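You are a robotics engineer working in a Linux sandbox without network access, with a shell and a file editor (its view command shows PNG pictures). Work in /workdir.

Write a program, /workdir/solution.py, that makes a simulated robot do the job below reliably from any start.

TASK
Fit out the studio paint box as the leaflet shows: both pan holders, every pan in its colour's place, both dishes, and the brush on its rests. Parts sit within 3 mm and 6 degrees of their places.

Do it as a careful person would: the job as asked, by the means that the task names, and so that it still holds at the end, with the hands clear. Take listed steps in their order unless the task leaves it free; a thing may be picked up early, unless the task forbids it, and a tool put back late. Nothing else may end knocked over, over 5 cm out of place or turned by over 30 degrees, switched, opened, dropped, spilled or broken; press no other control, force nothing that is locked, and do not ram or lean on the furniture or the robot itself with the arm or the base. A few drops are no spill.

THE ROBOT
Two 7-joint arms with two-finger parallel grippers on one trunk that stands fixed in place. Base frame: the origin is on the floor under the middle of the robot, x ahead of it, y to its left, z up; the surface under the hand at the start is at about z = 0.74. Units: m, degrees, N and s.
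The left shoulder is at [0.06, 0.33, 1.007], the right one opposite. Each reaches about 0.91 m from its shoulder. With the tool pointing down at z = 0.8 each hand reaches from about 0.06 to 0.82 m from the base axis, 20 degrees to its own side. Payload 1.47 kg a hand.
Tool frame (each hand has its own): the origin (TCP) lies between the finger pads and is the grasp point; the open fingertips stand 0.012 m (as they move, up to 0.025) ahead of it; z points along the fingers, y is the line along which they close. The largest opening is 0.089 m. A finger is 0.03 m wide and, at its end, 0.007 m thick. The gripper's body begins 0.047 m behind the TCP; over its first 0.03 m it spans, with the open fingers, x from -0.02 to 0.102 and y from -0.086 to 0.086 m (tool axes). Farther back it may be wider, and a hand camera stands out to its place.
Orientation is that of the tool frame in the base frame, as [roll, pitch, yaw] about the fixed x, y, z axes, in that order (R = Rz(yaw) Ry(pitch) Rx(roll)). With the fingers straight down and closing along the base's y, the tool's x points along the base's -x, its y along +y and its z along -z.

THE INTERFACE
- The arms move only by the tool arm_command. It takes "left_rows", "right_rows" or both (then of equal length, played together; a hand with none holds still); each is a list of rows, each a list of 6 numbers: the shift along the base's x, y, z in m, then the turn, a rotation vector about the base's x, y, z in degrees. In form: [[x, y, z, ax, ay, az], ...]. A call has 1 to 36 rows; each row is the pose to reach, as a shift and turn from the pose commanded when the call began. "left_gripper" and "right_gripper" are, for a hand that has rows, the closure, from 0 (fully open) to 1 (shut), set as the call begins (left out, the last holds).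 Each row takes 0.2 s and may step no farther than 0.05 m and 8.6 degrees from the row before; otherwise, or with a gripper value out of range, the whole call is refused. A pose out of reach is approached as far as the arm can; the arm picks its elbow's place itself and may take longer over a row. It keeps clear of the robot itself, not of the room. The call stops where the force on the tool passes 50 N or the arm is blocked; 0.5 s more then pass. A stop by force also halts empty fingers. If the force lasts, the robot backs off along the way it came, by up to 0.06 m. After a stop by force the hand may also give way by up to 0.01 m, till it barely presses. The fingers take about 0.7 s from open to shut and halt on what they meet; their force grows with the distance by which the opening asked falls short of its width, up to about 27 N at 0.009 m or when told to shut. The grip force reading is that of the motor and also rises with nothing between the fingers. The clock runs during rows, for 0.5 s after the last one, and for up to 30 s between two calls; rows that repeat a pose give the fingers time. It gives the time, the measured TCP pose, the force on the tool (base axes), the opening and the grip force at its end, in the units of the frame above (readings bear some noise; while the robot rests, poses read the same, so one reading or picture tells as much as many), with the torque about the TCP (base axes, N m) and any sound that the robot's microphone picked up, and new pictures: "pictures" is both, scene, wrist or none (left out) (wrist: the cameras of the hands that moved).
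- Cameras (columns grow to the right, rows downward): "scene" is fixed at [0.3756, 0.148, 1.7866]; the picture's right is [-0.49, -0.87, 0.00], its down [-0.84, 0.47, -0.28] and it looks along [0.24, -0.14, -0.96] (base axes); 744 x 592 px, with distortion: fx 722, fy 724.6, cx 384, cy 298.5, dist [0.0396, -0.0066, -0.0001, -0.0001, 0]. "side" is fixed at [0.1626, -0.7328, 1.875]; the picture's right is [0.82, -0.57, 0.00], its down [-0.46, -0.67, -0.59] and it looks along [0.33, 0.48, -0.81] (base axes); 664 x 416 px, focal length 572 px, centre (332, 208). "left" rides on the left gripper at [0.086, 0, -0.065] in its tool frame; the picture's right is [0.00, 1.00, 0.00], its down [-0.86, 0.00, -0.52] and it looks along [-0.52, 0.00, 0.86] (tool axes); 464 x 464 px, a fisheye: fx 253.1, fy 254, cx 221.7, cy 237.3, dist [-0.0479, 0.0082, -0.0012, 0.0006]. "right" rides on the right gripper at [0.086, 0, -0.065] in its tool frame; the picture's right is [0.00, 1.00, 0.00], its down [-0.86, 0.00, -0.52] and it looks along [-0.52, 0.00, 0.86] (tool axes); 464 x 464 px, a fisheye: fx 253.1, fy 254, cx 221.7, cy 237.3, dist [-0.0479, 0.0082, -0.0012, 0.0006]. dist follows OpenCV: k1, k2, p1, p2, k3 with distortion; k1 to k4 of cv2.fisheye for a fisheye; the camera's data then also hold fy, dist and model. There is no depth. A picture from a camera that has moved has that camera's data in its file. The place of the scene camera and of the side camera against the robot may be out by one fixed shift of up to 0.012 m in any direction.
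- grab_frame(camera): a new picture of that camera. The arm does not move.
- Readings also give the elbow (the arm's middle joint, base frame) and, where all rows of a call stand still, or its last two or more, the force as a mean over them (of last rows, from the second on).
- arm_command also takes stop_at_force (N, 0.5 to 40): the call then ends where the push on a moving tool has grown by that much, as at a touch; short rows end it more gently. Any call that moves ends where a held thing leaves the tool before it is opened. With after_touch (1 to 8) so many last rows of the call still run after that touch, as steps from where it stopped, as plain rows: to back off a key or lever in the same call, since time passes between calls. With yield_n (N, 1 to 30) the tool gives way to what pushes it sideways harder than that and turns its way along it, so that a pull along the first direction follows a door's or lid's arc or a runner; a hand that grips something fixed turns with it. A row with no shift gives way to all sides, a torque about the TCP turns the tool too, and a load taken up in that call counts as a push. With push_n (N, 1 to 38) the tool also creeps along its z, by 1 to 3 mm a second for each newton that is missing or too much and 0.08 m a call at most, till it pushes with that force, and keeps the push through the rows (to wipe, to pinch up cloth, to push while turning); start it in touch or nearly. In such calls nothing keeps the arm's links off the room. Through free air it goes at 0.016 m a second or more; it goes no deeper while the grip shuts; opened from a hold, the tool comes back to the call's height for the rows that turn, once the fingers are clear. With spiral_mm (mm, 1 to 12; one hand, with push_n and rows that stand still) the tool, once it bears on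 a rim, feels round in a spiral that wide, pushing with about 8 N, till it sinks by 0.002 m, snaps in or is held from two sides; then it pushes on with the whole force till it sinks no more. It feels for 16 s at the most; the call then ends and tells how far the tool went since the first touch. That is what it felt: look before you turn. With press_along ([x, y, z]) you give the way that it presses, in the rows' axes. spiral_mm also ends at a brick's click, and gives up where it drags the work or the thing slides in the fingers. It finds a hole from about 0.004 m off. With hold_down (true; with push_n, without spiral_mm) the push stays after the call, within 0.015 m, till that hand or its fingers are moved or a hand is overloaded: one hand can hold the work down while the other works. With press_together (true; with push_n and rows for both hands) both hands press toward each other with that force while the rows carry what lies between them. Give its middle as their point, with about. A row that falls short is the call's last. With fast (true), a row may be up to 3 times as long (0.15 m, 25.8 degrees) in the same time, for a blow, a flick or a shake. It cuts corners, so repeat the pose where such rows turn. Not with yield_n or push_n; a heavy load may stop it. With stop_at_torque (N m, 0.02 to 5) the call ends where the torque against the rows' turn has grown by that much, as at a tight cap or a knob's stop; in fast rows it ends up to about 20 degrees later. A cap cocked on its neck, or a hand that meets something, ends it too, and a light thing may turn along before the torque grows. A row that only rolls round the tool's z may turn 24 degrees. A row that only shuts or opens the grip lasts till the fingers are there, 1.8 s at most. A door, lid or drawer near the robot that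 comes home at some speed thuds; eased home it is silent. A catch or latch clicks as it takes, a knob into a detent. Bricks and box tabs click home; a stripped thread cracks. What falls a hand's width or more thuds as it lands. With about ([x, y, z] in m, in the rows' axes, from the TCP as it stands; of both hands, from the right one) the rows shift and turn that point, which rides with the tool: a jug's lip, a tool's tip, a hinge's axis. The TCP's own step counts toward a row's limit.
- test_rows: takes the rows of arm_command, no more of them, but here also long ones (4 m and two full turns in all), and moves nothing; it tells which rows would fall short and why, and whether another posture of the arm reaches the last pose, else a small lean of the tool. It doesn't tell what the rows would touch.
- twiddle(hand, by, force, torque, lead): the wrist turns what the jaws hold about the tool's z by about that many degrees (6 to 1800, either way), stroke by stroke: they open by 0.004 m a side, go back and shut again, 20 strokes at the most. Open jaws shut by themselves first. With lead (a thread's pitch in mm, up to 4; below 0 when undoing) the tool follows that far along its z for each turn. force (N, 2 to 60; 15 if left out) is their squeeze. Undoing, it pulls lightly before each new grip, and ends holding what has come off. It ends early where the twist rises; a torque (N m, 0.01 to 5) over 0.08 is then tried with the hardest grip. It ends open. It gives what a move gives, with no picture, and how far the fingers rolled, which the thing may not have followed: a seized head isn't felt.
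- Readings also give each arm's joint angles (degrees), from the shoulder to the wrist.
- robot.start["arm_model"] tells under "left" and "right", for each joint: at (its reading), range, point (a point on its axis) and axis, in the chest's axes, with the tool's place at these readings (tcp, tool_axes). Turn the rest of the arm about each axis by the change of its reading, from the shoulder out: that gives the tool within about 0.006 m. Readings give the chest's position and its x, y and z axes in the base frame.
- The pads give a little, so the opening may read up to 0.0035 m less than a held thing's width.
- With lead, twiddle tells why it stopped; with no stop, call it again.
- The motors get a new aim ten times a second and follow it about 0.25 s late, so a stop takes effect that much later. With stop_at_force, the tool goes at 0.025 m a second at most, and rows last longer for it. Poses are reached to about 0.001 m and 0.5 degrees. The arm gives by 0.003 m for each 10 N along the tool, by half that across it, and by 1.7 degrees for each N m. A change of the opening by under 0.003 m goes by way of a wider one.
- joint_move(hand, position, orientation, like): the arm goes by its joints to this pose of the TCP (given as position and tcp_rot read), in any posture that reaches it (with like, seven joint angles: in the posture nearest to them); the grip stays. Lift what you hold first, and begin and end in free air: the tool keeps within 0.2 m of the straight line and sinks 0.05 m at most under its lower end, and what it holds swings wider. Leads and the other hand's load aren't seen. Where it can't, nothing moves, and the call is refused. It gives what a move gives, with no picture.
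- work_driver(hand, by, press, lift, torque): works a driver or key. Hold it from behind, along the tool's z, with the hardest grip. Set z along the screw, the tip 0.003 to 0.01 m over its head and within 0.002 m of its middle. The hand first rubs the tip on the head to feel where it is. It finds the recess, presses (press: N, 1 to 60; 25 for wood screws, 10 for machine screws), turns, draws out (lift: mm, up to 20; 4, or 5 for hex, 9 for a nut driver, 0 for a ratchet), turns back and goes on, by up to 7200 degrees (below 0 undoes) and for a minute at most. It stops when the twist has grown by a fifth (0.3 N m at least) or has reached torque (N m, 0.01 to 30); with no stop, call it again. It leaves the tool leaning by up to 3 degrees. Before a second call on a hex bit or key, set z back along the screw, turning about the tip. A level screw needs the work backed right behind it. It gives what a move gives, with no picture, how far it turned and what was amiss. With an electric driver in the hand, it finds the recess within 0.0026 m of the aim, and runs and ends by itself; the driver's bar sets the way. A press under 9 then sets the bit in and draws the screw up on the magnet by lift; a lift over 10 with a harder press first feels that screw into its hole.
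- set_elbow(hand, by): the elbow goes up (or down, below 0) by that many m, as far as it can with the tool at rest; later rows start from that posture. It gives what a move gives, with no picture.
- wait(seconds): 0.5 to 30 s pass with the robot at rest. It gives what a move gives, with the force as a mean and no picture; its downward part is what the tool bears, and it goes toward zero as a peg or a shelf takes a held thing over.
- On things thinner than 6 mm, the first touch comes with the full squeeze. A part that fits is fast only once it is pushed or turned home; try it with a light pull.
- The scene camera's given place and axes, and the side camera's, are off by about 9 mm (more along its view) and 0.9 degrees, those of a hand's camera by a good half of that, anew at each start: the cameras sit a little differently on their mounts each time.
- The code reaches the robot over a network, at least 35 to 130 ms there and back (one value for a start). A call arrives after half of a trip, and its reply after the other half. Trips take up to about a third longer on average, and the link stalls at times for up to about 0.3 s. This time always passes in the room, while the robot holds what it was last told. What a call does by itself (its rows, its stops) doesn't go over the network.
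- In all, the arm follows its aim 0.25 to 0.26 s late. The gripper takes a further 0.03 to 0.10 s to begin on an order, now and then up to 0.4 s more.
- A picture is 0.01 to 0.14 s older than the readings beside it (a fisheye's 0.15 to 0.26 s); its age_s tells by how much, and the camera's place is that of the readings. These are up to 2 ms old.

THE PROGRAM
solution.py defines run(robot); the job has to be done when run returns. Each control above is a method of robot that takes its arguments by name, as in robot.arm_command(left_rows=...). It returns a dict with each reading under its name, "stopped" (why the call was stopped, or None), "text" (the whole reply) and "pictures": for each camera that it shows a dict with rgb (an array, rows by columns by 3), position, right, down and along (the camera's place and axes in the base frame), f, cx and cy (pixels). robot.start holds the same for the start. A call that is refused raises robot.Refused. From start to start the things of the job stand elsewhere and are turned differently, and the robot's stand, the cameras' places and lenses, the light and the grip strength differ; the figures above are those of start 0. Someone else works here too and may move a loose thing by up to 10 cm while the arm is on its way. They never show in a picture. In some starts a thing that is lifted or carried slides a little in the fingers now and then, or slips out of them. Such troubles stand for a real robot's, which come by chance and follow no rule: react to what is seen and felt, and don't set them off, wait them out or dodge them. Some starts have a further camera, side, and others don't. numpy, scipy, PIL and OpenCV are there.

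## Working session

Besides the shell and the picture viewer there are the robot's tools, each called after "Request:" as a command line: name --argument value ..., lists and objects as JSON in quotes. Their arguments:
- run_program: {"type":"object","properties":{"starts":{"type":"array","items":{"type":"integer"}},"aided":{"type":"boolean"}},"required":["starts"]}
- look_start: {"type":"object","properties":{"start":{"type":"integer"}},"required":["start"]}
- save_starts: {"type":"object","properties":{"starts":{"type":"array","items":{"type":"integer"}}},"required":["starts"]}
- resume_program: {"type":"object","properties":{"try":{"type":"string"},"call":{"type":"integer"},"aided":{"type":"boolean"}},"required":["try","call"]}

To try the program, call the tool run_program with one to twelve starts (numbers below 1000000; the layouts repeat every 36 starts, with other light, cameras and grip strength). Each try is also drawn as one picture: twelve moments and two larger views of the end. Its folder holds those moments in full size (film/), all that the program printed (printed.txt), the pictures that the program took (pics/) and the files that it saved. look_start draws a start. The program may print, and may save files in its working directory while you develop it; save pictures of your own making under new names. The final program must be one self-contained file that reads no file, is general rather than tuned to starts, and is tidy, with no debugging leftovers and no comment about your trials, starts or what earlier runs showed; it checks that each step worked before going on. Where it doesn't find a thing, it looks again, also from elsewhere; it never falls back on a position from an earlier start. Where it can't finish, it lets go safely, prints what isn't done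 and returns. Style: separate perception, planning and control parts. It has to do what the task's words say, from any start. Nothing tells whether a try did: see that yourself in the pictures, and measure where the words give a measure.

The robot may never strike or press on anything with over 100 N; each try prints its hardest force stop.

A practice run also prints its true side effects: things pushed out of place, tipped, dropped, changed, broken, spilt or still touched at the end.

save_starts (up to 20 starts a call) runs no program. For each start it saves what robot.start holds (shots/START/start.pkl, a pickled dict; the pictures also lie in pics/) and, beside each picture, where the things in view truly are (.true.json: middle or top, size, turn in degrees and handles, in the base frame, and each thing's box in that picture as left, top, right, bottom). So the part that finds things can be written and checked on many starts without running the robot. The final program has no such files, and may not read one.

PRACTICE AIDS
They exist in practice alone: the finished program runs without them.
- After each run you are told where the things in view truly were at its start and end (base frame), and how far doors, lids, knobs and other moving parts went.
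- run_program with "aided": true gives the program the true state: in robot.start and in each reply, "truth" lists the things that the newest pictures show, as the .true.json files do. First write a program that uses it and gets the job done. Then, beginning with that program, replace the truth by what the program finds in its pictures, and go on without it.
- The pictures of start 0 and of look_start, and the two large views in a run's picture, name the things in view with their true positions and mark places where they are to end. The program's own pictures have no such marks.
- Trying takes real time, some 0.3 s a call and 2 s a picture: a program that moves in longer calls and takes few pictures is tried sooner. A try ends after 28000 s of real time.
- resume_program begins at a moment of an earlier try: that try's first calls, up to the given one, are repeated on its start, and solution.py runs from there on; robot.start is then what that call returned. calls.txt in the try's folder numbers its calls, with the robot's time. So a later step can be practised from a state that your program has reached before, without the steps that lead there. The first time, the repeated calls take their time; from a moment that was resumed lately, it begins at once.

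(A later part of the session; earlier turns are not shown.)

```bash
cd /workdir && cat /tmp/s1.txt /tmp/s2.txt; ls runs/018_*/; ps aux | grep snap | head; wc -l src/*.py
```

```text
runs/018_start12/:
calls.txt
film
film.png
log.txt
pics
printed.txt
rec.pkl
solution.py

runs/018_start15/:
calls.txt
film
film.png
log.txt
pics
printed.txt
rec.pkl
solution.py

runs/018_start17/:
calls.txt
film
film.png
log.txt
pics
printed.txt
rec.pkl
solution.py

runs/018_start18/:
calls.txt
film
film.png
log.txt
pics
printed.txt
rec.pkl
solution.py

runs/018_start19/:
calls.txt
film
film.png
log.txt
pics
printed.txt
rec.pkl
solution.py

runs/018_start20/:
calls.txt
film
film.png
log.txt
pics
printed.txt
rec.pkl
solution.py

runs/018_start23/:
calls.txt
film
film.png
log.txt
pics
printed.txt
rec.pkl
solution.py

runs/018_start25/:
calls.txt
film
film.png
log.txt
pics
printed.txt
rec.pkl
solution.py

runs/018_start27/:
calls.txt
film
film.png
log.txt
pics
printed.txt
rec.pkl
solution.py

runs/018_start28/:
calls.txt
film
film.png
log.txt
pics
printed.txt
rec.pkl
solution.py
agent     9493  0.0  0.0   4320  2664 ?        S    05:49   0:00 grep snap
   210 src/00_head.py
    38 src/10_hand.py
   242 src/12_shapes.py
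    89 src/20_camera.py
   223 src/22_fit.py
   209 src/24_find.py
   142 src/26_pans.py
   291 src/28_scene.py
    92 src/30_reach.py
    85 src/32_grips.py
   179 src/34_plan.py
   115 src/40_control.py
   365 src/50_job.py
  2280 total
```

```bash
cd /workdir && cat src/00_head.py src/10_hand.py src/12_shapes.py
```

```text
"""Fit out the studio paint box as its leaflet shows.

The file has five parts: the known shapes, perception (pictures to poses), planning (poses to
grasps and paths), control (paths to robot calls) and the job itself. Lengths are in metres and
angles in degrees; a pose is a 4 x 4 matrix, or a stack of them.
"""
import functools
import itertools
from collections import Counter
from collections.abc import Sequence
from contextlib import suppress
from dataclasses import dataclass, field, replace

import cv2
import numpy as np
from scipy.optimize import linear_sum_assignment
from scipy.spatial.transform import Rotation

MM = 1e-3
UP = np.array([0.0, 0.0, 1.0])
SIDES = ("left", "right")
HOVER = 43 * MM


# ----------------------------------------------------------------------------------------------
# Geometry
# ----------------------------------------------------------------------------------------------

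def unit(v):
    v = np.asarray(v, float)
    return v / (np.linalg.norm(v, axis=-1, keepdims=True) + 1e-12)


def dot(a, b):
    return np.sum(a * b, axis=-1)


def wrap(angle, period=360.0):
    return (angle + period / 2) % period - period / 2


def pose(position=(0, 0, 0), turn=(0, 0, 0)):
    """The pose with this position and this rotation vector; both may be stacked."""
    position, turn = np.broadcast_arrays(np.asarray(position, float), np.asarray(turn, float))
    out = np.zeros(position.shape[:-1] + (4, 4))
    matrices = Rotation.from_rotvec(np.radians(turn).reshape(-1, 3)).as_matrix()
    out[..., :3, :3] = matrices.reshape(turn.shape + (3,))
    out[..., :3, 3] = position
    out[..., 3, 3] = 1
    return out


def spin(axis, angle):
    """A turn about the x, y or z axis (0, 1, 2)."""
    return pose(turn=np.multiply.outer(angle, np.eye(3)[axis]))


def level(x, y, z, yaw=0.0):
    return pose(np.stack(np.broadcast_arrays(x, y, z), -1), np.multiply.outer(yaw, UP))


def inverse(frame):
    return np.linalg.inv(frame)


def origin(frame):
    return frame[..., :3, 3]


def turn_of(frame):
    """The rotation vector of a pose."""
    vectors = Rotation.from_matrix(frame[..., :3, :3].reshape(-1, 3, 3)).as_rotvec()
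    return np.degrees(vectors).reshape(frame.shape[:-2] + (3,))


def yaw_of(frame):
    return np.degrees(np.arctan2(frame[..., 1, 0], frame[..., 0, 0]))


def lean_of(frame):
    """How far a pose's z axis is from upright."""
    return np.degrees(np.arccos(np.clip(frame[..., 2, 2], -1, 1)))


def rotate(frame, vectors):
    return vectors @ np.swapaxes(frame[..., :3, :3], -1, -2)


def transform(frame, points):
    return rotate(frame, points) + frame[..., None, :3, 3]


def nudge(frame, shift=(0, 0, 0), turn=(0, 0, 0)):
    """A pose shifted, and turned about its own origin, along the base's axes."""
    out = pose(turn=turn) @ frame
    position = origin(frame) + np.asarray(shift, float)
    out = np.broadcast_to(out, np.broadcast_shapes(out.shape, position.shape[:-1] + (4, 4))).copy()
    out[..., :3, 3] = position
    return out


def above(frame, height=HOVER):
    return nudge(frame, np.multiply.outer(height, UP))


def step_between(a, b):
    """The shift and the turn that nudge the pose a to b."""
    return origin(b) - origin(a), turn_of(b @ inverse(a))


def turn_between(a, b):
    """The shortest rotation vector that takes the unit vector a to b."""
    axis = np.cross(a, b)
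    return unit(axis) * np.degrees(np.arctan2(np.linalg.norm(axis, axis=-1), dot(a, b)))[..., None]


def grid(*values):
    """One flat array per argument, together running through every combination."""
    return [g.ravel() for g in np.meshgrid(*values, indexing="ij")]


CORNERS = np.array(list(itertools.product((-1.0, 1.0), repeat=3)))


class Solids:
    """A set of oriented blocks, for tests of clearance and of sight."""

    def __init__(self, frames=(), halves=()):
        self.frames = np.asarray(frames, float).reshape(-1, 4, 4)
        self.halves = np.asarray(halves, float).reshape(-1, 3)

    @classmethod
    def spanning(cls, *spans):
        """Blocks along the axes, each given as x0, x1, y0, y1, z0, z1 in mm."""
        spans = np.array(spans, float).reshape(-1, 3, 2) * MM
        return cls(pose(spans.mean(2)), np.ptp(spans, axis=2) / 2)

    @classmethod
    def join(cls, sets):
        sets = [cls()] + list(sets)
        return cls(np.concatenate([s.frames for s in sets]), np.concatenate([s.halves for s in sets]))

    def __len__(self):
        return len(self.halves)

    def __getitem__(self, index):
        return Solids(self.frames[index], self.halves[index])

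    def at(self, frame):
        return Solids(frame @ self.frames, self.halves)

    def grown(self, margin):
        return Solids(self.frames, np.maximum(self.halves + margin, 1e-5))

    def corners(self):
        return transform(self.frames, CORNERS * self.halves[:, None])

    def _local(self, points):
        return (points[..., None, :, :] - origin(self.frames)[:, None]) @ self.frames[:, :3, :3]

    def distances(self, points):
        """From each block (rows) to each point (columns)."""
        outside = np.abs(self._local(np.reshape(points, (-1, 3)))) - self.halves[:, None]
        return np.linalg.norm(np.maximum(outside, 0), axis=-1)

    def near(self, points, radius):
        return self[self.distances(points).min(1, initial=np.inf) < radius]

    def _entries(self, starts, ends):
        """For each line, the share of its length at which it first enters a block."""
        start = self._local(starts)
        span = self._local(ends) - start + 1e-12
        a, b = (-self.halves[:, None] - start) / span, (self.halves[:, None] - start) / span
        enter, leave = np.minimum(a, b).max(-1), np.maximum(a, b).min(-1)
        return np.where((enter < leave) & (leave > 0), enter, np.inf).min(0, initial=np.inf)

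    def hide(self, eye, points):
        """Which points lie behind or inside a block, seen from the eye."""
        return self._entries(eye[None], points) < 1

    def top(self, points):
        """The height of the highest block over or under each point."""
        ground = np.reshape(points, (-1, 3)) * [1, 1, 0]
        return 2 - self._entries(ground + 2 * UP, ground + UP)

    def clearance(self, movers, frames, limit=20 * MM):
        """The least gap to the blocks `movers` at each of these poses (below 0: overlap)."""
        placed = (frames.reshape(-1, 1, 4, 4) @ movers.frames).reshape(-1, 4, 4)
        halves = np.tile(movers.halves, (len(placed) // len(movers), 1))
        close = self.distances(origin(placed)) < np.linalg.norm(halves, axis=1) + limit
        i, j = np.nonzero(close)
        gaps = np.full(len(placed), limit)
        np.minimum.at(gaps, j, block_gaps(self.frames[i], self.halves[i], placed[j], halves[j]))
        return gaps.reshape(frames.shape[:-2] + (len(movers),)).min(-1)


def block_gaps(frames_a, halves_a, frames_b, halves_b):
    """The widest gap along any separating axis, for pairs of blocks."""
    to_a = np.swapaxes(frames_a[:, :3, :3], 1, 2)
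    turn = to_a @ frames_b[:, :3, :3]
    shift = (to_a @ (origin(frames_b) - origin(frames_a))[..., None])[..., 0]
    own, other = np.broadcast_to(np.eye(3), turn.shape), np.swapaxes(turn, 1, 2)
    crossed = np.cross(own[:, :, None], other[:, None]).reshape(-1, 9, 3)
    axes = np.concatenate([own, other, crossed], 1)
    length = np.linalg.norm(axes, axis=2)
    gaps = (np.abs(dot(axes, shift[:, None])) - dot(np.abs(axes), halves_a[:, None])
            - dot(np.abs(axes @ turn), halves_b[:, None]))
    return np.where(length > 0.05, gaps / np.maximum(length, 0.05), -np.inf).max(1, initial=-np.inf)


# ----------------------------------------------------------------------------------------------
# Known shapes: the hand
# ----------------------------------------------------------------------------------------------

OPENINGS = np.array([0, 17.9, 30.5, 44.5, 62, 89]) * MM
CLOSURES = np.array([1, 0.8, 0.65, 0.5, 0.3, 0])
TIP_REACHES = np.array([24.4, 25.5, 25.0, 23.6, 20.6, 12.5]) * MM
PAD_HALF_WIDTH = 15 * MM

HAND_BODY = Solids.spanning((-25, 25, -55, 55, -90, -47), (-38, 38, -55, 55, -140, -90),
                            (-58, -32, -17, 17, -125, -78), (-48, 48, -48, 48, -270, -140))
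HAND_CAMERA = Solids.spanning((72, 110, -17, 17, -100, -61), (20, 80, -25, 25, -105, -68))


def closure_for(opening):
    return float(np.interp(opening, OPENINGS, CLOSURES))


def tip_reach(opening):
    """How far the fingertips stand ahead of the TCP."""
    return np.interp(opening, OPENINGS, TIP_REACHES)


def finger_solids(opening, widest=None):
    """Both fingers in the tool frame; with `widest`, the room they sweep in opening to that."""
    widest = opening if widest is None else widest
    inner, outer = opening / MM / 2, widest / MM / 2
    tip = max(tip_reach(opening), tip_reach(widest)) / MM
    finger = [(-15, 15, inner, outer + 7, tip - 40, tip), (-8, 8, inner, outer + 13.5, tip - 40, tip - 7),
              (-13, 13, inner, outer + 30, tip - 53, tip - 38),
              (-13, 13, inner, min(outer + 52, 86), tip - 75, tip - 50)]
    return Solids.spanning(*finger, *[(x0, x1, -y1, -y0, z0, z1) for x0, x1, y0, y1, z0, z1 in finger])


def hand_solids(opening, widest=None):
    return Solids.join([finger_solids(opening, widest), HAND_BODY, HAND_CAMERA])


# ----------------------------------------------------------------------------------------------
# Known shapes: the kit and its surroundings (drawn in mm)
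# ----------------------------------------------------------------------------------------------

@dataclass(eq=False)
class Edges:
    """Short straight pieces of a shape's edges.

    Each has two ends, the normals of the faces on its left and right, and a sign: 1 if the left
    face looks lighter than what lies beyond the edge, -1 if darker, 0 if it may be either.
    `channels` mixes the colours in which that is judged. The edges of a `turned` shape are its
    outline, which faces the eye from any side of its x axis.
    """
    ends: np.ndarray
    faces: np.ndarray
    signs: np.ndarray
    channels: np.ndarray = field(default_factory=lambda: np.eye(3, dtype=np.float32))
    turned: bool = False

    def join(self, *others):
        return replace(self, **{key: np.concatenate([getattr(edges, key) for edges in (self, *others)])
                                for key in ("ends", "faces", "signs")})

    @classmethod
    def outline(cls, corners, z, sign=0, hole=False):
        """The border of a face that looks up; its corners run anticlockwise."""
        points = np.c_[corners[::-1] if hole else corners, np.full(len(corners), z)] * MM
        ends = np.stack([points, np.roll(points, -1, 0)], 1)
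        walls = np.cross(unit(ends[:, 1] - ends[:, 0]), UP)
        return cls(ends, np.stack([np.broadcast_to(UP, walls.shape), walls], 1), np.full(len(ends), sign))

    @classmethod
    def block(cls, size):
        ends, faces = [], []
        for a, b in itertools.combinations(CORNERS, 2):
            if np.sum(a != b) == 1:
                ends.append(np.array([a, b]) * size / 2 * MM)
                faces.append(np.diag(a)[a == b])
        return cls(np.array(ends), np.array(faces), np.zeros(len(ends)))

    def at(self, frame):
        return replace(self, ends=transform(frame, self.ends), faces=rotate(frame, self.faces))

    def split(self, length):
        """The same edges in pieces of about this length."""
        counts = np.maximum(np.round(np.linalg.norm(self.ends[:, 1] - self.ends[:, 0], axis=1) / length), 1)
        index = np.repeat(np.arange(len(counts)), counts.astype(int))
        shares = np.concatenate([np.c_[np.arange(n), np.arange(n) + 1] / n for n in counts])[..., None]
        ends = self.ends[index, :1] * (1 - shares) + self.ends[index, 1:] * shares
        return replace(self, ends=ends, faces=self.faces[index], signs=self.signs[index])

    def facing(self, frames, eye):
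        """The poses at which to draw these edges for an eye."""
        if not self.turned:
            return frames
        sight = ((eye - origin(frames))[..., None, :] @ frames[..., :3, :3])[..., 0, :]
        return frames @ spin(0, np.degrees(np.arctan2(-sight[..., 1], sight[..., 2])))


def rectangle(length, width, x=0.0, y=0.0):
    return np.array([[-1, -1], [1, -1], [1, 1], [-1, 1]]) * [length / 2, width / 2] + [x, y]


def circle(radius, x=0.0, y=0.0, count=20):
    angles = np.arange(count) * 2 * np.pi / count
    return np.c_[np.cos(angles), np.sin(angles)] * radius * (1 + 3.3 / count ** 2) + [x, y]


@dataclass(eq=False)
class Shape:
    """What is known of a kind of thing.

    `size` is that of its main body, centred on its origin. It looks the same after a turn by `period`.
    """
    name: str
    size: np.ndarray
    edges: Edges
    solids: Solids
    period: float = 180.0

    def __post_init__(self):
        self.size = np.array(self.size) * MM


@functools.cache
def pan_outlines(shape):
    """The corners of a pan's faces toward +x, +y and +z, and of the paint in the last."""
    half, outlines = shape.size / 2, []
    for axis, inset in ((0, 0), (1, 0), (2, 0), (2, PAN_RIM)):
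        others = [(axis + 1) % 3, (axis + 2) % 3]
        outlines.append(np.full((4, 3), half[axis], np.float32))
        outlines[-1][:, others] = rectangle(*2 * (half[others] - inset))
    return np.array(outlines)


def pan_shape(name, width, length):
    paint = Edges.outline(rectangle(width - 2 * PAN_RIM / MM, length - 2 * PAN_RIM / MM), 5.05, sign=-1)
    return Shape(name, (width, length, 10), paint,
                 Solids.spanning((-width / 2, width / 2, -length / 2, length / 2, -5, 5)))


def pocket_places(count):
    return (np.arange(count) - (count - 1) / 2) * 186 / count


def holder_shape(name, pan, count):
    pocket, width = pan.size[:2] / MM + 1.6, pan.size[1] / MM + 8
    edges = Edges.join(Edges.outline(rectangle(200, width), 4, sign=1),
                       *[Edges.outline(rectangle(*pocket, x), 4, sign=1, hole=True) for x in pocket_places(count)])
    solids = Solids.spanning((-100, 100, -width / 2, width / 2, -4, 4),
                             (-100, -97, -8, 8, 4, 18), (97, 100, -8, 8, 4, 18))
    return Shape(name, (200, width, 8), edges.split(25 * MM), solids)


def dish_shape():
    edges = Edges.join(Edges.outline(circle(27), 9.5, sign=1), Edges.outline(circle(23.5), 10.5, sign=1, hole=True))
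    bands = Solids.join([Solids.spanning((-27, 27, -7.3, 7.3, 2, 11), (-22, 22, -6, 6, -11, 2)).at(spin(2, angle))
                         for angle in range(0, 180, 30)])
    return Shape("dish", (54, 54, 22), edges, bands, period=1.0)


def brush_shape():
    """Its outline, and the rims of the handle's end and of the ferrule where they show against something else."""
    lengths, radii = np.array([-47.5, -15, 27, 35, 39.5, 50.5]), np.array([4.4, 4.9, 4.9, 3.2, 3.5, 0.4])
    sides = Edges.outline(np.r_[np.c_[lengths, -radii], np.c_[lengths, radii][::-1]], 0, sign=1)
    rims = [Edges(np.array([[[x, y, z], [x, -y, z]]]) * MM, unit([[normal, normal]]), np.ones(1)) for x, y, z, normal
            in ((-48.5, 2.5, 3.6, (1, 0, 0.4)), (-48.5, 2.5, -3.6, (-1, 0, 0)), (35, -2, 2.8, (0, 0, 1)))]
    edges = Edges.join(Edges(sides.ends[:-1], sides.faces[:-1], sides.signs[:-1]), *rims)
    edges = replace(edges, channels=np.array([[1], [0], [-1]], np.float32), turned=True).split(10 * MM)
    return Shape("brush", (96, 10, 10), edges, Solids.spanning((-49, 51, -5, 5, -5, 5)), period=360.0)


def rest_solids(y=0.0, z=0.0):
    """The two forks that bear the brush, standing at this height."""
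    forks = [(x - 3, x + 3, y0, y1, z, z + height) for x in (-22, 22)
             for y0, y1, height in ((y - 8.5, y + 8.5, 6), (y - 8.5, y - 5.5, 12), (y + 5.5, y + 8.5, 12))]
    return Solids.spanning(*forks)


def box_shape():
    """The origin is the middle of the top face."""
    hollows = [rectangle(202, 40, 0, 56), rectangle(202, 29, 0, 5), circle(23, -83, -50), circle(23, 83, -50)]
    edges = Edges.join(Edges.outline(rectangle(232, 168), 0),
                       *[Edges.outline(h, 0, sign=1, hole=True) for h in hollows])
    solids = Solids.join([Solids.spanning((-116, 116, -84, 84, -18, 0)), rest_solids(-50)])
    return Shape("box", (232, 168, 18), edges.split(16 * MM), solids)


def leaflet_shape():
    """The origin is the middle of the lower edge; the board leans away along y."""
    edges = Edges.join(*[Edges.outline(rectangle(x1 - x0, y1 - y0, (x0 + x1) / 2, (y0 + y1) / 2), 0, sign=-1)
                         for x0, x1, y0, y1 in LEAFLET_PANELS])
    solids = Solids.join([Solids.spanning((-211, 211, 6, 306, -8, 0)).at(LEAFLET_SLOPE),
                          Solids.spanning((-211, 211, 5, 175, 0, 5), (-2000, 2000, 175, 200, 0, 1000))])
    return Shape("leaflet", (420, 297, 0), edges.split(20 * MM).at(LEAFLET_SLOPE), solids)


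HOLLOW = 4 * MM
PAN_RIM = 1.3 * MM
LEAFLET_SLOPE = spin(0, 60)
LEAFLET_PANELS = ((57, 194.3, 21.3, 120.3), (-94, 43, 33.7, 120.3))
LEAFLET_PLAN_MIDDLE, LEAFLET_PLAN_SCALE = np.array([125.7, 70.8]), 0.592
LEAFLET_SHADE = 0.78

FULL_PAN, HALF_PAN = pan_shape("full pan", 19, 30), pan_shape("half pan", 16, 19)
FULL_HOLDER, HALF_HOLDER = holder_shape("full pan holder", FULL_PAN, 7), holder_shape("half pan holder", HALF_PAN, 8)
DISH, BRUSH, BOX, LEAFLET = dish_shape(), brush_shape(), box_shape(), leaflet_shape()
MAT = Shape("mat", (230, 230, 9), Edges.block(np.array([230, 230, 9])).split(20 * MM),
            Solids.spanning((-115, 115, -115, 115, -4.5, 4.5)))
STRIP = Shape("strip", (8, 86, 10), Edges.block(np.array([8, 86, 10])).split(20 * MM),
              Solids.spanning((-4, 4, -43, 43, -5, 5)))
CRADLE = Shape("cradle", (50, 17, 12), Edges.join(*[Edges.outline(rectangle(6, 17, x), 10) for x in (-22, 22)]),
               rest_solids())
PANS, HOLDERS = (FULL_PAN, HALF_PAN), (FULL_HOLDER, HALF_HOLDER)
LIES = ((0, 0, 0), (0, 90, 0), (90, 0, 0), (0, -90, 0), (-90, 0, 0), (0, 180, 0))


@dataclass
class Row:
    """A holder, the pans that it takes, and where its slot lies across the box (mm)."""
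    holder: Shape
    pan: Shape
    count: int
    y: float


ROWS = (Row(FULL_HOLDER, FULL_PAN, 7, 56), Row(HALF_HOLDER, HALF_PAN, 8, 5))


@dataclass(eq=False)
class Place:
    """Where a part belongs, in the box's frame; a pan's place also has its pocket's number and its holder's place."""
    name: str
    shape: Shape
    frame: np.ndarray
    step: int
    pocket: int = None
    within: "Place" = None


def kit_places():
    """Every part's place, with the leaflet's step that fills it."""
    places = []
    for step, row in enumerate(ROWS, 3):
        slot = Place(row.holder.name, row.holder, pose(np.array([0, row.y, 0]) * MM), 2)
        places += [slot] + [Place(f"{row.pan.name} {n + 1}", row.pan, pose(np.array([x, row.y, 5]) * MM), step, n, slot)
                            for n, x in enumerate(pocket_places(row.count))]
    places += [Place(f"dish {n}", DISH, pose(np.array([x, -50, 7]) * MM), 5) for n, x in ((1, -83), (2, 83))]
    places.append(Place("brush", BRUSH, pose(np.array([0.6, -50, 11]) * MM), 5))
    return sorted(places, key=lambda place: place.step)


PLACES = kit_places()


@dataclass(eq=False)
class Thing:
    """A shape at a pose. A part that sits where it belongs has that `seat`; a pan has the `tint` that was seen."""
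    shape: Shape
    frame: np.ndarray
    quality: float = 1.0
    tint: np.ndarray = None
    seat: Place = None
    inspected: bool = False

    @property
    def position(self):
        return origin(self.frame)

    @property
    def solids(self):
        return self.shape.solids.at(self.frame)

    @property
    def upright(self):
        return lean_of(self.frame) < 1

    def unseat(self):
        """It may no longer sit in its place, and needs a closer look."""
        self.seat, self.inspected, self.quality = None, False, 0.5
```

```bash
cd /workdir && cat src/20_camera.py src/22_fit.py
```

```text
# ----------------------------------------------------------------------------------------------
# Perception: the hand cameras
# ----------------------------------------------------------------------------------------------

class Camera:
    """A fisheye camera on a hand: its lens, its mount in the tool frame and its colour cast."""

    FIELD = 58.0

    def __init__(self, data, tool):
        self.focal = np.array([data["f"], data["fy"]], np.float32)
        self.centre = np.array([data["cx"], data["cy"]], np.float32)
        self.bend = np.array(data["dist"], np.float32)
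        self.shape = data["rgb"].shape[:2]
        frame = pose(data["position"])
        frame[:3, :3] = Rotation.from_matrix(np.c_[data["right"], data["down"], data["along"]]).as_matrix()
        self.mount = inverse(tool) @ frame
        self.balance = np.ones(3, np.float32)
        self._masks = {}

    def _stretch(self, angle):
        square = angle * angle
        k = self.bend
        return 1 + square * (k[0] + square * (k[1] + square * (k[2] + square * k[3])))

    def pixels(self, local):
        """Where points given in the camera's own frame appear."""
        radius = np.hypot(local[..., 0], local[..., 1]) + 1e-9
        angle = np.minimum(np.arctan2(radius, local[..., 2]), 1.5)
        return local[..., :2] * (angle * self._stretch(angle) / radius)[..., None] * self.focal + self.centre

    def rays(self, pixels):
        offset = (pixels - self.centre) / self.focal
        radius = np.linalg.norm(offset, axis=-1, keepdims=True) + 1e-9
        angle = radius
        for _ in range(6):
            angle = radius / self._stretch(angle)
        return np.concatenate([offset / radius * np.sin(angle), np.cos(angle)], -1)

    def mask(self, opening):
        """1 where the picture shows the room, 0 at its rim and where the hand is in the way."""
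        key = round(opening / MM)
        if key not in self._masks:
            rows, columns = self.shape
            rays = self.rays(np.stack(np.meshgrid(np.arange(0, columns, 2), np.arange(0, rows, 2)), -1) + 0.5)
            hand = Solids.join([finger_solids(opening).grown(0.8 * MM), HAND_BODY])
            hidden = hand.hide(origin(self.mount), transform(self.mount, rays.reshape(-1, 3)))
            free = ~hidden.reshape(rays.shape[:2]) & (rays[..., 2] > np.cos(np.radians(self.FIELD)))
            free = cv2.resize(free.astype(np.uint8), (columns, rows), interpolation=cv2.INTER_NEAREST)
            free = cv2.erode(free, np.ones((5, 5), np.uint8), borderValue=0)
            self._masks[key] = free.astype(np.float32)
        return self._masks[key]


def sample(image, pixels):
    """The image's values at these places, 0 outside it."""
    flat = np.ascontiguousarray(pixels, np.float32).reshape(-1, 2)
    padded = np.zeros((len(flat) // 1024 + 1, 1024, 2), np.float32)
    padded.reshape(-1, 2)[:len(flat)] = flat
    values = cv2.remap(image, padded, None, cv2.INTER_LINEAR)
    return values.reshape((-1,) + image.shape[2:])[:len(flat)].reshape(pixels.shape[:-1] + image.shape[2:])


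class Picture:
    """One picture of a hand camera, with the tool pose at which it was taken."""

    def __init__(self, camera, rgb, tool, opening):
        self.camera, self.rgb, self.tool, self.opening = camera, rgb, tool, opening

    @property
    def frame(self):
        return self.tool @ self.camera.mount

    @property
    def eye(self):
        return origin(self.frame)

    @property
    def image(self):
        return self.rgb * self.camera.balance

    def project(self, points):
        frame = self.frame.astype(points.dtype)
        return self.camera.pixels((points - origin(frame)) @ frame[:3, :3])

    def shows(self, pixels):
        return sample(self.camera.mask(self.opening), pixels) > 0.99


# ----------------------------------------------------------------------------------------------
# Perception: matching a shape's edges to pictures
# ----------------------------------------------------------------------------------------------

FREE, LEVEL, SLIDING = [0, 1, 2, 3, 4, 5], [0, 1, 2, 5], [0, 1, 5]


def best_pictures(pictures, point, count, cover=Solids()):
    """The nearest pictures that show this point."""
    showing = [p for p in pictures if p.shows(p.project(point[None]))[0] and not cover.hide(p.eye, point[None])[0]]
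    return sorted(showing, key=lambda p: np.linalg.norm(p.eye - point))[:count]


def draw_edges(edges, frames, picture):
    """For each pose and edge piece: its ends in the picture, and whether it shows as a clear edge."""
    to_camera = (inverse(picture.frame) @ edges.facing(frames, picture.eye)).astype(np.float32)
    local = transform(to_camera, edges.ends.reshape(-1, 3).astype(np.float32))
    pixels = picture.camera.pixels(local).reshape(len(frames), -1, 2, 2)
    eye = -(origin(to_camera)[:, None] @ to_camera[:, :3, :3])[:, 0]
    heights = eye @ edges.faces.reshape(-1, 3).T - dot(edges.faces, edges.ends[:, :1]).ravel()
    facing = heights.reshape(len(frames), -1, 2) / np.linalg.norm(eye, axis=1)[:, None, None]
    left, right = facing[..., 0], facing[..., 1]
    clear = np.where(edges.signs != 0, left > 0.2, np.maximum(left, right) > 0.15)
    return pixels, clear & picture.shows((pixels[:, :, 0] + pixels[:, :, 1]) / 2)


def across(pixels):
    """The lengths of pieces in a picture, and the unit vectors to their left."""
    span = pixels[..., 1, :] - pixels[..., 0, :]
    length = np.hypot(span[..., 0], span[..., 1]) + 1e-6
    return length, span[..., ::-1] * np.array([1, -1], np.float32) / length[..., None]


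def contrast(difference, signs):
    """The size of a colour difference, counting only channels that have the expected sign."""
    difference = np.where(signs[..., None] * difference < 0, 0, difference)
    return np.sqrt(np.einsum("...i,...i", difference, difference) / difference.shape[-1])


class Score:
    """Rates poses of a model by how well pictures show it."""

    def best(self, model, frames, count):
        return frames[np.argsort(-self(model, frames))[:count]]

    def climb(self, model, frames, shift, turn, moves=FREE, rounds=6, count=40):
        """Improve each of these poses by random trials that grow finer; gives them and their scores, best first."""
        random = np.random.default_rng(0)
        spread = np.isin(np.arange(6), moves) * np.repeat([shift, turn], 3)
        rows = np.arange(len(frames))
        for done in range(rounds):
            steps = random.normal(size=(len(frames), count, 6)) * spread * 0.3 ** (done / (rounds - 1))
            steps[:, 0] = 0
            trials = nudge(frames[:, None], steps[..., :3], steps[..., 3:])
            scores = self(model, trials)
            best = np.take_along_axis(steps, np.argsort(-scores, 1)[:, :4, None], 1).mean(1)
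            trials[:, 0] = nudge(frames, best[:, :3], best[:, 3:])
            scores[:, 0] = self(model, trials[:, 0])
            frames, values = trials[rows, scores.argmax(1)], scores.max(1)
        order = np.argsort(-values)
        return frames[order], values[order]


class EdgeScore(Score):
    """The share of a shape's edges that lie on edges in the pictures; `width` is the slack in pixels."""

    FIRM = 0.12

    def __init__(self, pictures, width=1.35):
        self.pictures, self.width = pictures, width
        self.images = [np.log(cv2.GaussianBlur(p.image, (0, 0), width * 0.55) + 0.1) for p in pictures]

    def __call__(self, edges, frames):
        flat = frames.reshape(-1, 4, 4)
        found, sought = np.zeros(len(flat)), np.full(len(flat), 10.0)
        for picture, image in zip(self.pictures, self.images):
            pixels, clear = draw_edges(edges, flat, picture)
            pose_index, piece = np.nonzero(clear)
            pixels = pixels[clear]
            length, left = across(pixels)
            difference = 0
            for share in (0.2, 0.5, 0.8):
                spot = pixels[:, 0] * share + pixels[:, 1] * (1 - share)
                difference += sample(image, spot + self.width * left) - sample(image, spot - self.width * left)
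            strength = contrast(difference @ edges.channels / 3, edges.signs[piece].astype(np.float32)) ** 1.5
            found += np.bincount(pose_index, length * strength / (strength + self.FIRM ** 1.5), len(flat))
            sought += np.bincount(pose_index, length, len(flat))
        return (found / sought).reshape(frames.shape[:-2])


def edge_field(image):
    """How far each pixel stands out from those around as an edge: by doubled direction (two channels), and in all."""
    light = np.log(cv2.GaussianBlur(image, (0, 0), 0.5) + 0.1)
    x, y = cv2.Scharr(light, -1, 1, 0) / 32, cv2.Scharr(light, -1, 0, 1) / 32
    tensor = np.stack([dot(x, x) - dot(y, y), 2 * dot(x, y), dot(x, x) + dot(y, y)], -1) / 3
    energy = tensor[..., 2]
    faint = np.float32([0.015, 0.015, 0.04])
    return tensor / ((cv2.GaussianBlur(energy, (0, 0), 3) + energy / 2)[..., None] + faint ** 2)


class PanScore(Score):
    """How well sharp edges run along the borders of the faces of a pan near this point, with none inside them.

    The weakest side of the face that shows best counts most, so that a piece of something longer rates low.
    Of a pan that is `sunk` in a pocket only the top face counts.
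    """

    WINDOW = np.stack(np.meshgrid(np.arange(113), np.arange(113)), -1)
    SHARES = np.float32([[0.17], [0.39], [0.61], [0.83]])

    def __init__(self, pictures, point, slack=0.3 * MM, sunk=False):
        self.views, self.faces = [], np.array([[not sunk], [not sunk], [True]])
        for picture in pictures:
            corner = np.round(picture.project(point[None])[0] - len(self.WINDOW) // 2).astype(np.float32)
            image = sample(picture.image, corner + self.WINDOW)
            blur = max(slack * picture.camera.focal[0] / np.linalg.norm(picture.eye - point), 0.3)
            edges = cv2.GaussianBlur(edge_field(image), (0, 0), blur) * float(np.hypot(1, blur / 1.3))
            self.views.append((picture, corner, image, edges))

    def _sides(self, shape, frames, picture, corner, image, edges):
        """For each pose, each of the three faces toward the eye and each of its sides: a rating and its weight."""
        eye = ((picture.eye.astype(np.float32) - origin(frames))[:, None] @ frames[:, :3, :3])[:, 0]
        mirror = np.where(np.eye(3, dtype=bool)[[0, 1, 2, 2]], np.sign(eye)[:, None], 1)[:, :, None]
        points = transform(frames, (pan_outlines(shape) * mirror).reshape(-1, 16, 3))
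        starts = picture.project(points).reshape(-1, 4, 4, 2)
        spans = np.roll(starts, -1, 2) - starts
        shown, starts = picture.shows((starts + spans / 2)[:, :3]), starts - corner
        x, y = spans[..., 0], spans[..., 1]
        squares = x * x + y * y + 1e-6
        widths = np.abs(x[:, :3, :1] * y[:, :3, 1:2] - y[:, :3, :1] * x[:, :3, 1:2])
        widths *= (np.abs(eye) > shape.size / 2)[..., None] / np.sqrt(squares[:, :3].max(2, keepdims=True))

        found = sample(edges, starts[..., None, :] + spans[..., None, :] * self.SHARES).mean(3)
        rating = ((y * y - x * x) * found[..., 0] - 2 * x * y * found[..., 1]) / squares
        rating[:, 2] = rating[:, 2:].max(1) + 0.15 * rating[:, 2:].min(1)
        middles = starts[:, :3].mean(2, keepdims=True)
        inside = sample(edges, np.concatenate([middles, 0.7 * middles + 0.3 * starts[:, :3]], 2))[..., 2:].mean(2)
        rating = rating[:, :3] - inside * np.clip((widths - 4) / 9, 0, 1.5)
        white = np.clip(1.8 - 5 * saturation(sample(image, middles[:, :2])), 0, 1)
        rating[:, :2] = np.minimum(rating[:, :2], rating[:, :2] * white)
        return rating, np.clip((widths - 2) / 12, 0, 1) * shown * self.faces

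    def __call__(self, shape, frames):
        flat = frames.reshape(-1, 4, 4).astype(np.float32)
        total, weight = np.zeros((2, len(flat), 3, 4))
        for view in self.views:
            rating, share = self._sides(shape, flat, *view)
            total, weight = total + share * rating, weight + share
        mean = total.sum((1, 2)) / (weight.sum((1, 2)) + 0.3)
        weakest = (total / (weight + 0.07)).min(2)[np.arange(len(flat)), weight.sum(2).argmax(1)]
        return (mean + weakest).reshape(frames.shape[:-2]) / 2


def saturation(colours):
    """How far colours are from the white of the pans."""
    return np.ptp(colours / np.float32([1, 1, 1.08]), axis=-1) / (colours.mean(-1) + 0.02)


def match_edges(edges, frame, picture, reach, cover):
    """Look across each edge piece for the edge in the picture: points, targets, directions, weights."""
    pixels, clear = (a[0] for a in draw_edges(edges, frame[None], picture))
    placed = edges.at(edges.facing(frame, picture.eye))
    points = placed.ends.mean(1)
    slant = dot(placed.faces, unit(picture.eye - points)[:, None]).min(1)
    clear &= ((edges.signs != 0) | (slant < 0) | (slant > 0.2)) & ~cover.hide(picture.eye, points)
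    points, pixels, signs = points[clear], pixels[clear], edges.signs[clear]
    length, left = across(pixels)
    middle = picture.project(points)
    offsets = np.arange(-reach - 1, reach + 1.01, 0.25)
    spots = (middle[:, None, None] + left[:, None, None] * offsets[:, None, None]
             + (pixels[:, 1] - pixels[:, 0])[:, None, None] * np.linspace(-0.35, 0.35, 7)[:, None])
    profile = sample(picture.image, spots).mean(2)
    slope = contrast((profile[:, 6:] - profile[:, :-6]) @ edges.channels, signs[:, None])
    offsets = offsets[3:-3]
    peaks = (slope[:, 1:-1] >= slope[:, :-2]) & (slope[:, 1:-1] > slope[:, 2:])
    index = np.argmax(peaks * slope[:, 1:-1] * np.exp(-0.5 * (offsets[1:-1] / reach) ** 2), 1) + 1
    rows = np.arange(len(index))
    before, top, after = slope[rows, index - 1], slope[rows, index], slope[rows, index + 1]
    offset = offsets[index] + 0.125 * np.clip((before - after) / (before - 2 * top + after - 1e-9), -1, 1)
    relative = top / (profile.mean((1, 2)) + 0.1)
    weights = peaks[rows, index - 1] * np.minimum(length / 10, 1.5) * relative ** 2 / (relative ** 2 + 0.1 ** 2)
    return points, middle + left * offset[:, None], left, weights


def fit(edges, frame, pictures, moves, reaches=(3, 2, 1.5), cover=Solids(), cameras=()):
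    """Move a shape's edges until they meet those in the pictures; the mounts of `cameras` are fitted too.

    Gives the pose, and the share of the edges that were then found in place.
    """
    edges = edges.split(max(np.ptp(edges.ends, axis=(0, 1)).max() / 12, 6 * MM))
    scales = np.repeat([MM, 1.0], 3)
    quality = 0.0
    for reach in reaches:
        matches = [match_edges(edges, frame, p, reach, cover) for p in pictures]
        weights = np.concatenate([np.zeros(0)] + [m[3] for m in matches])
        if weights.sum() < 2:
            return frame, 0.0
        mounts = [camera.mount for camera in cameras]

        def apply(change):
            step = np.zeros(6)
            step[moves] = change[:len(moves)]
            for camera, mount, part in zip(cameras, mounts, change[len(moves):].reshape(-1, 6) * scales):
                camera.mount = mount @ pose(part[:3], part[3:])
            return nudge(frame, step[:3] * MM, step[3:])

        def misses(change):
            motion = apply(change) @ inverse(frame)
            return np.concatenate([dot(p.project(transform(motion, points)) - targets, left)
                                   for p, (points, targets, left, _) in zip(pictures, matches)])

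        count = len(moves) + 6 * len(cameras)
        start = misses(np.zeros(count))
        slopes = np.stack([(misses(0.1 * row) - start) / 0.1 for row in np.eye(count)], 1)
        change = np.zeros(count)
        for tolerance in reach * np.array([1, 0.5, 0.3, 0.25, 0.25]):
            trust = weights / (1 + ((start + slopes @ change) / tolerance) ** 2)
            change = -np.linalg.solve(slopes.T * trust @ slopes + 0.02 * np.eye(count), slopes.T * trust @ start)
        found = (weights > 0.1) & (np.abs(start + slopes @ change) < 0.8)
        frame, quality = apply(change), found.mean()
    return frame, quality
```

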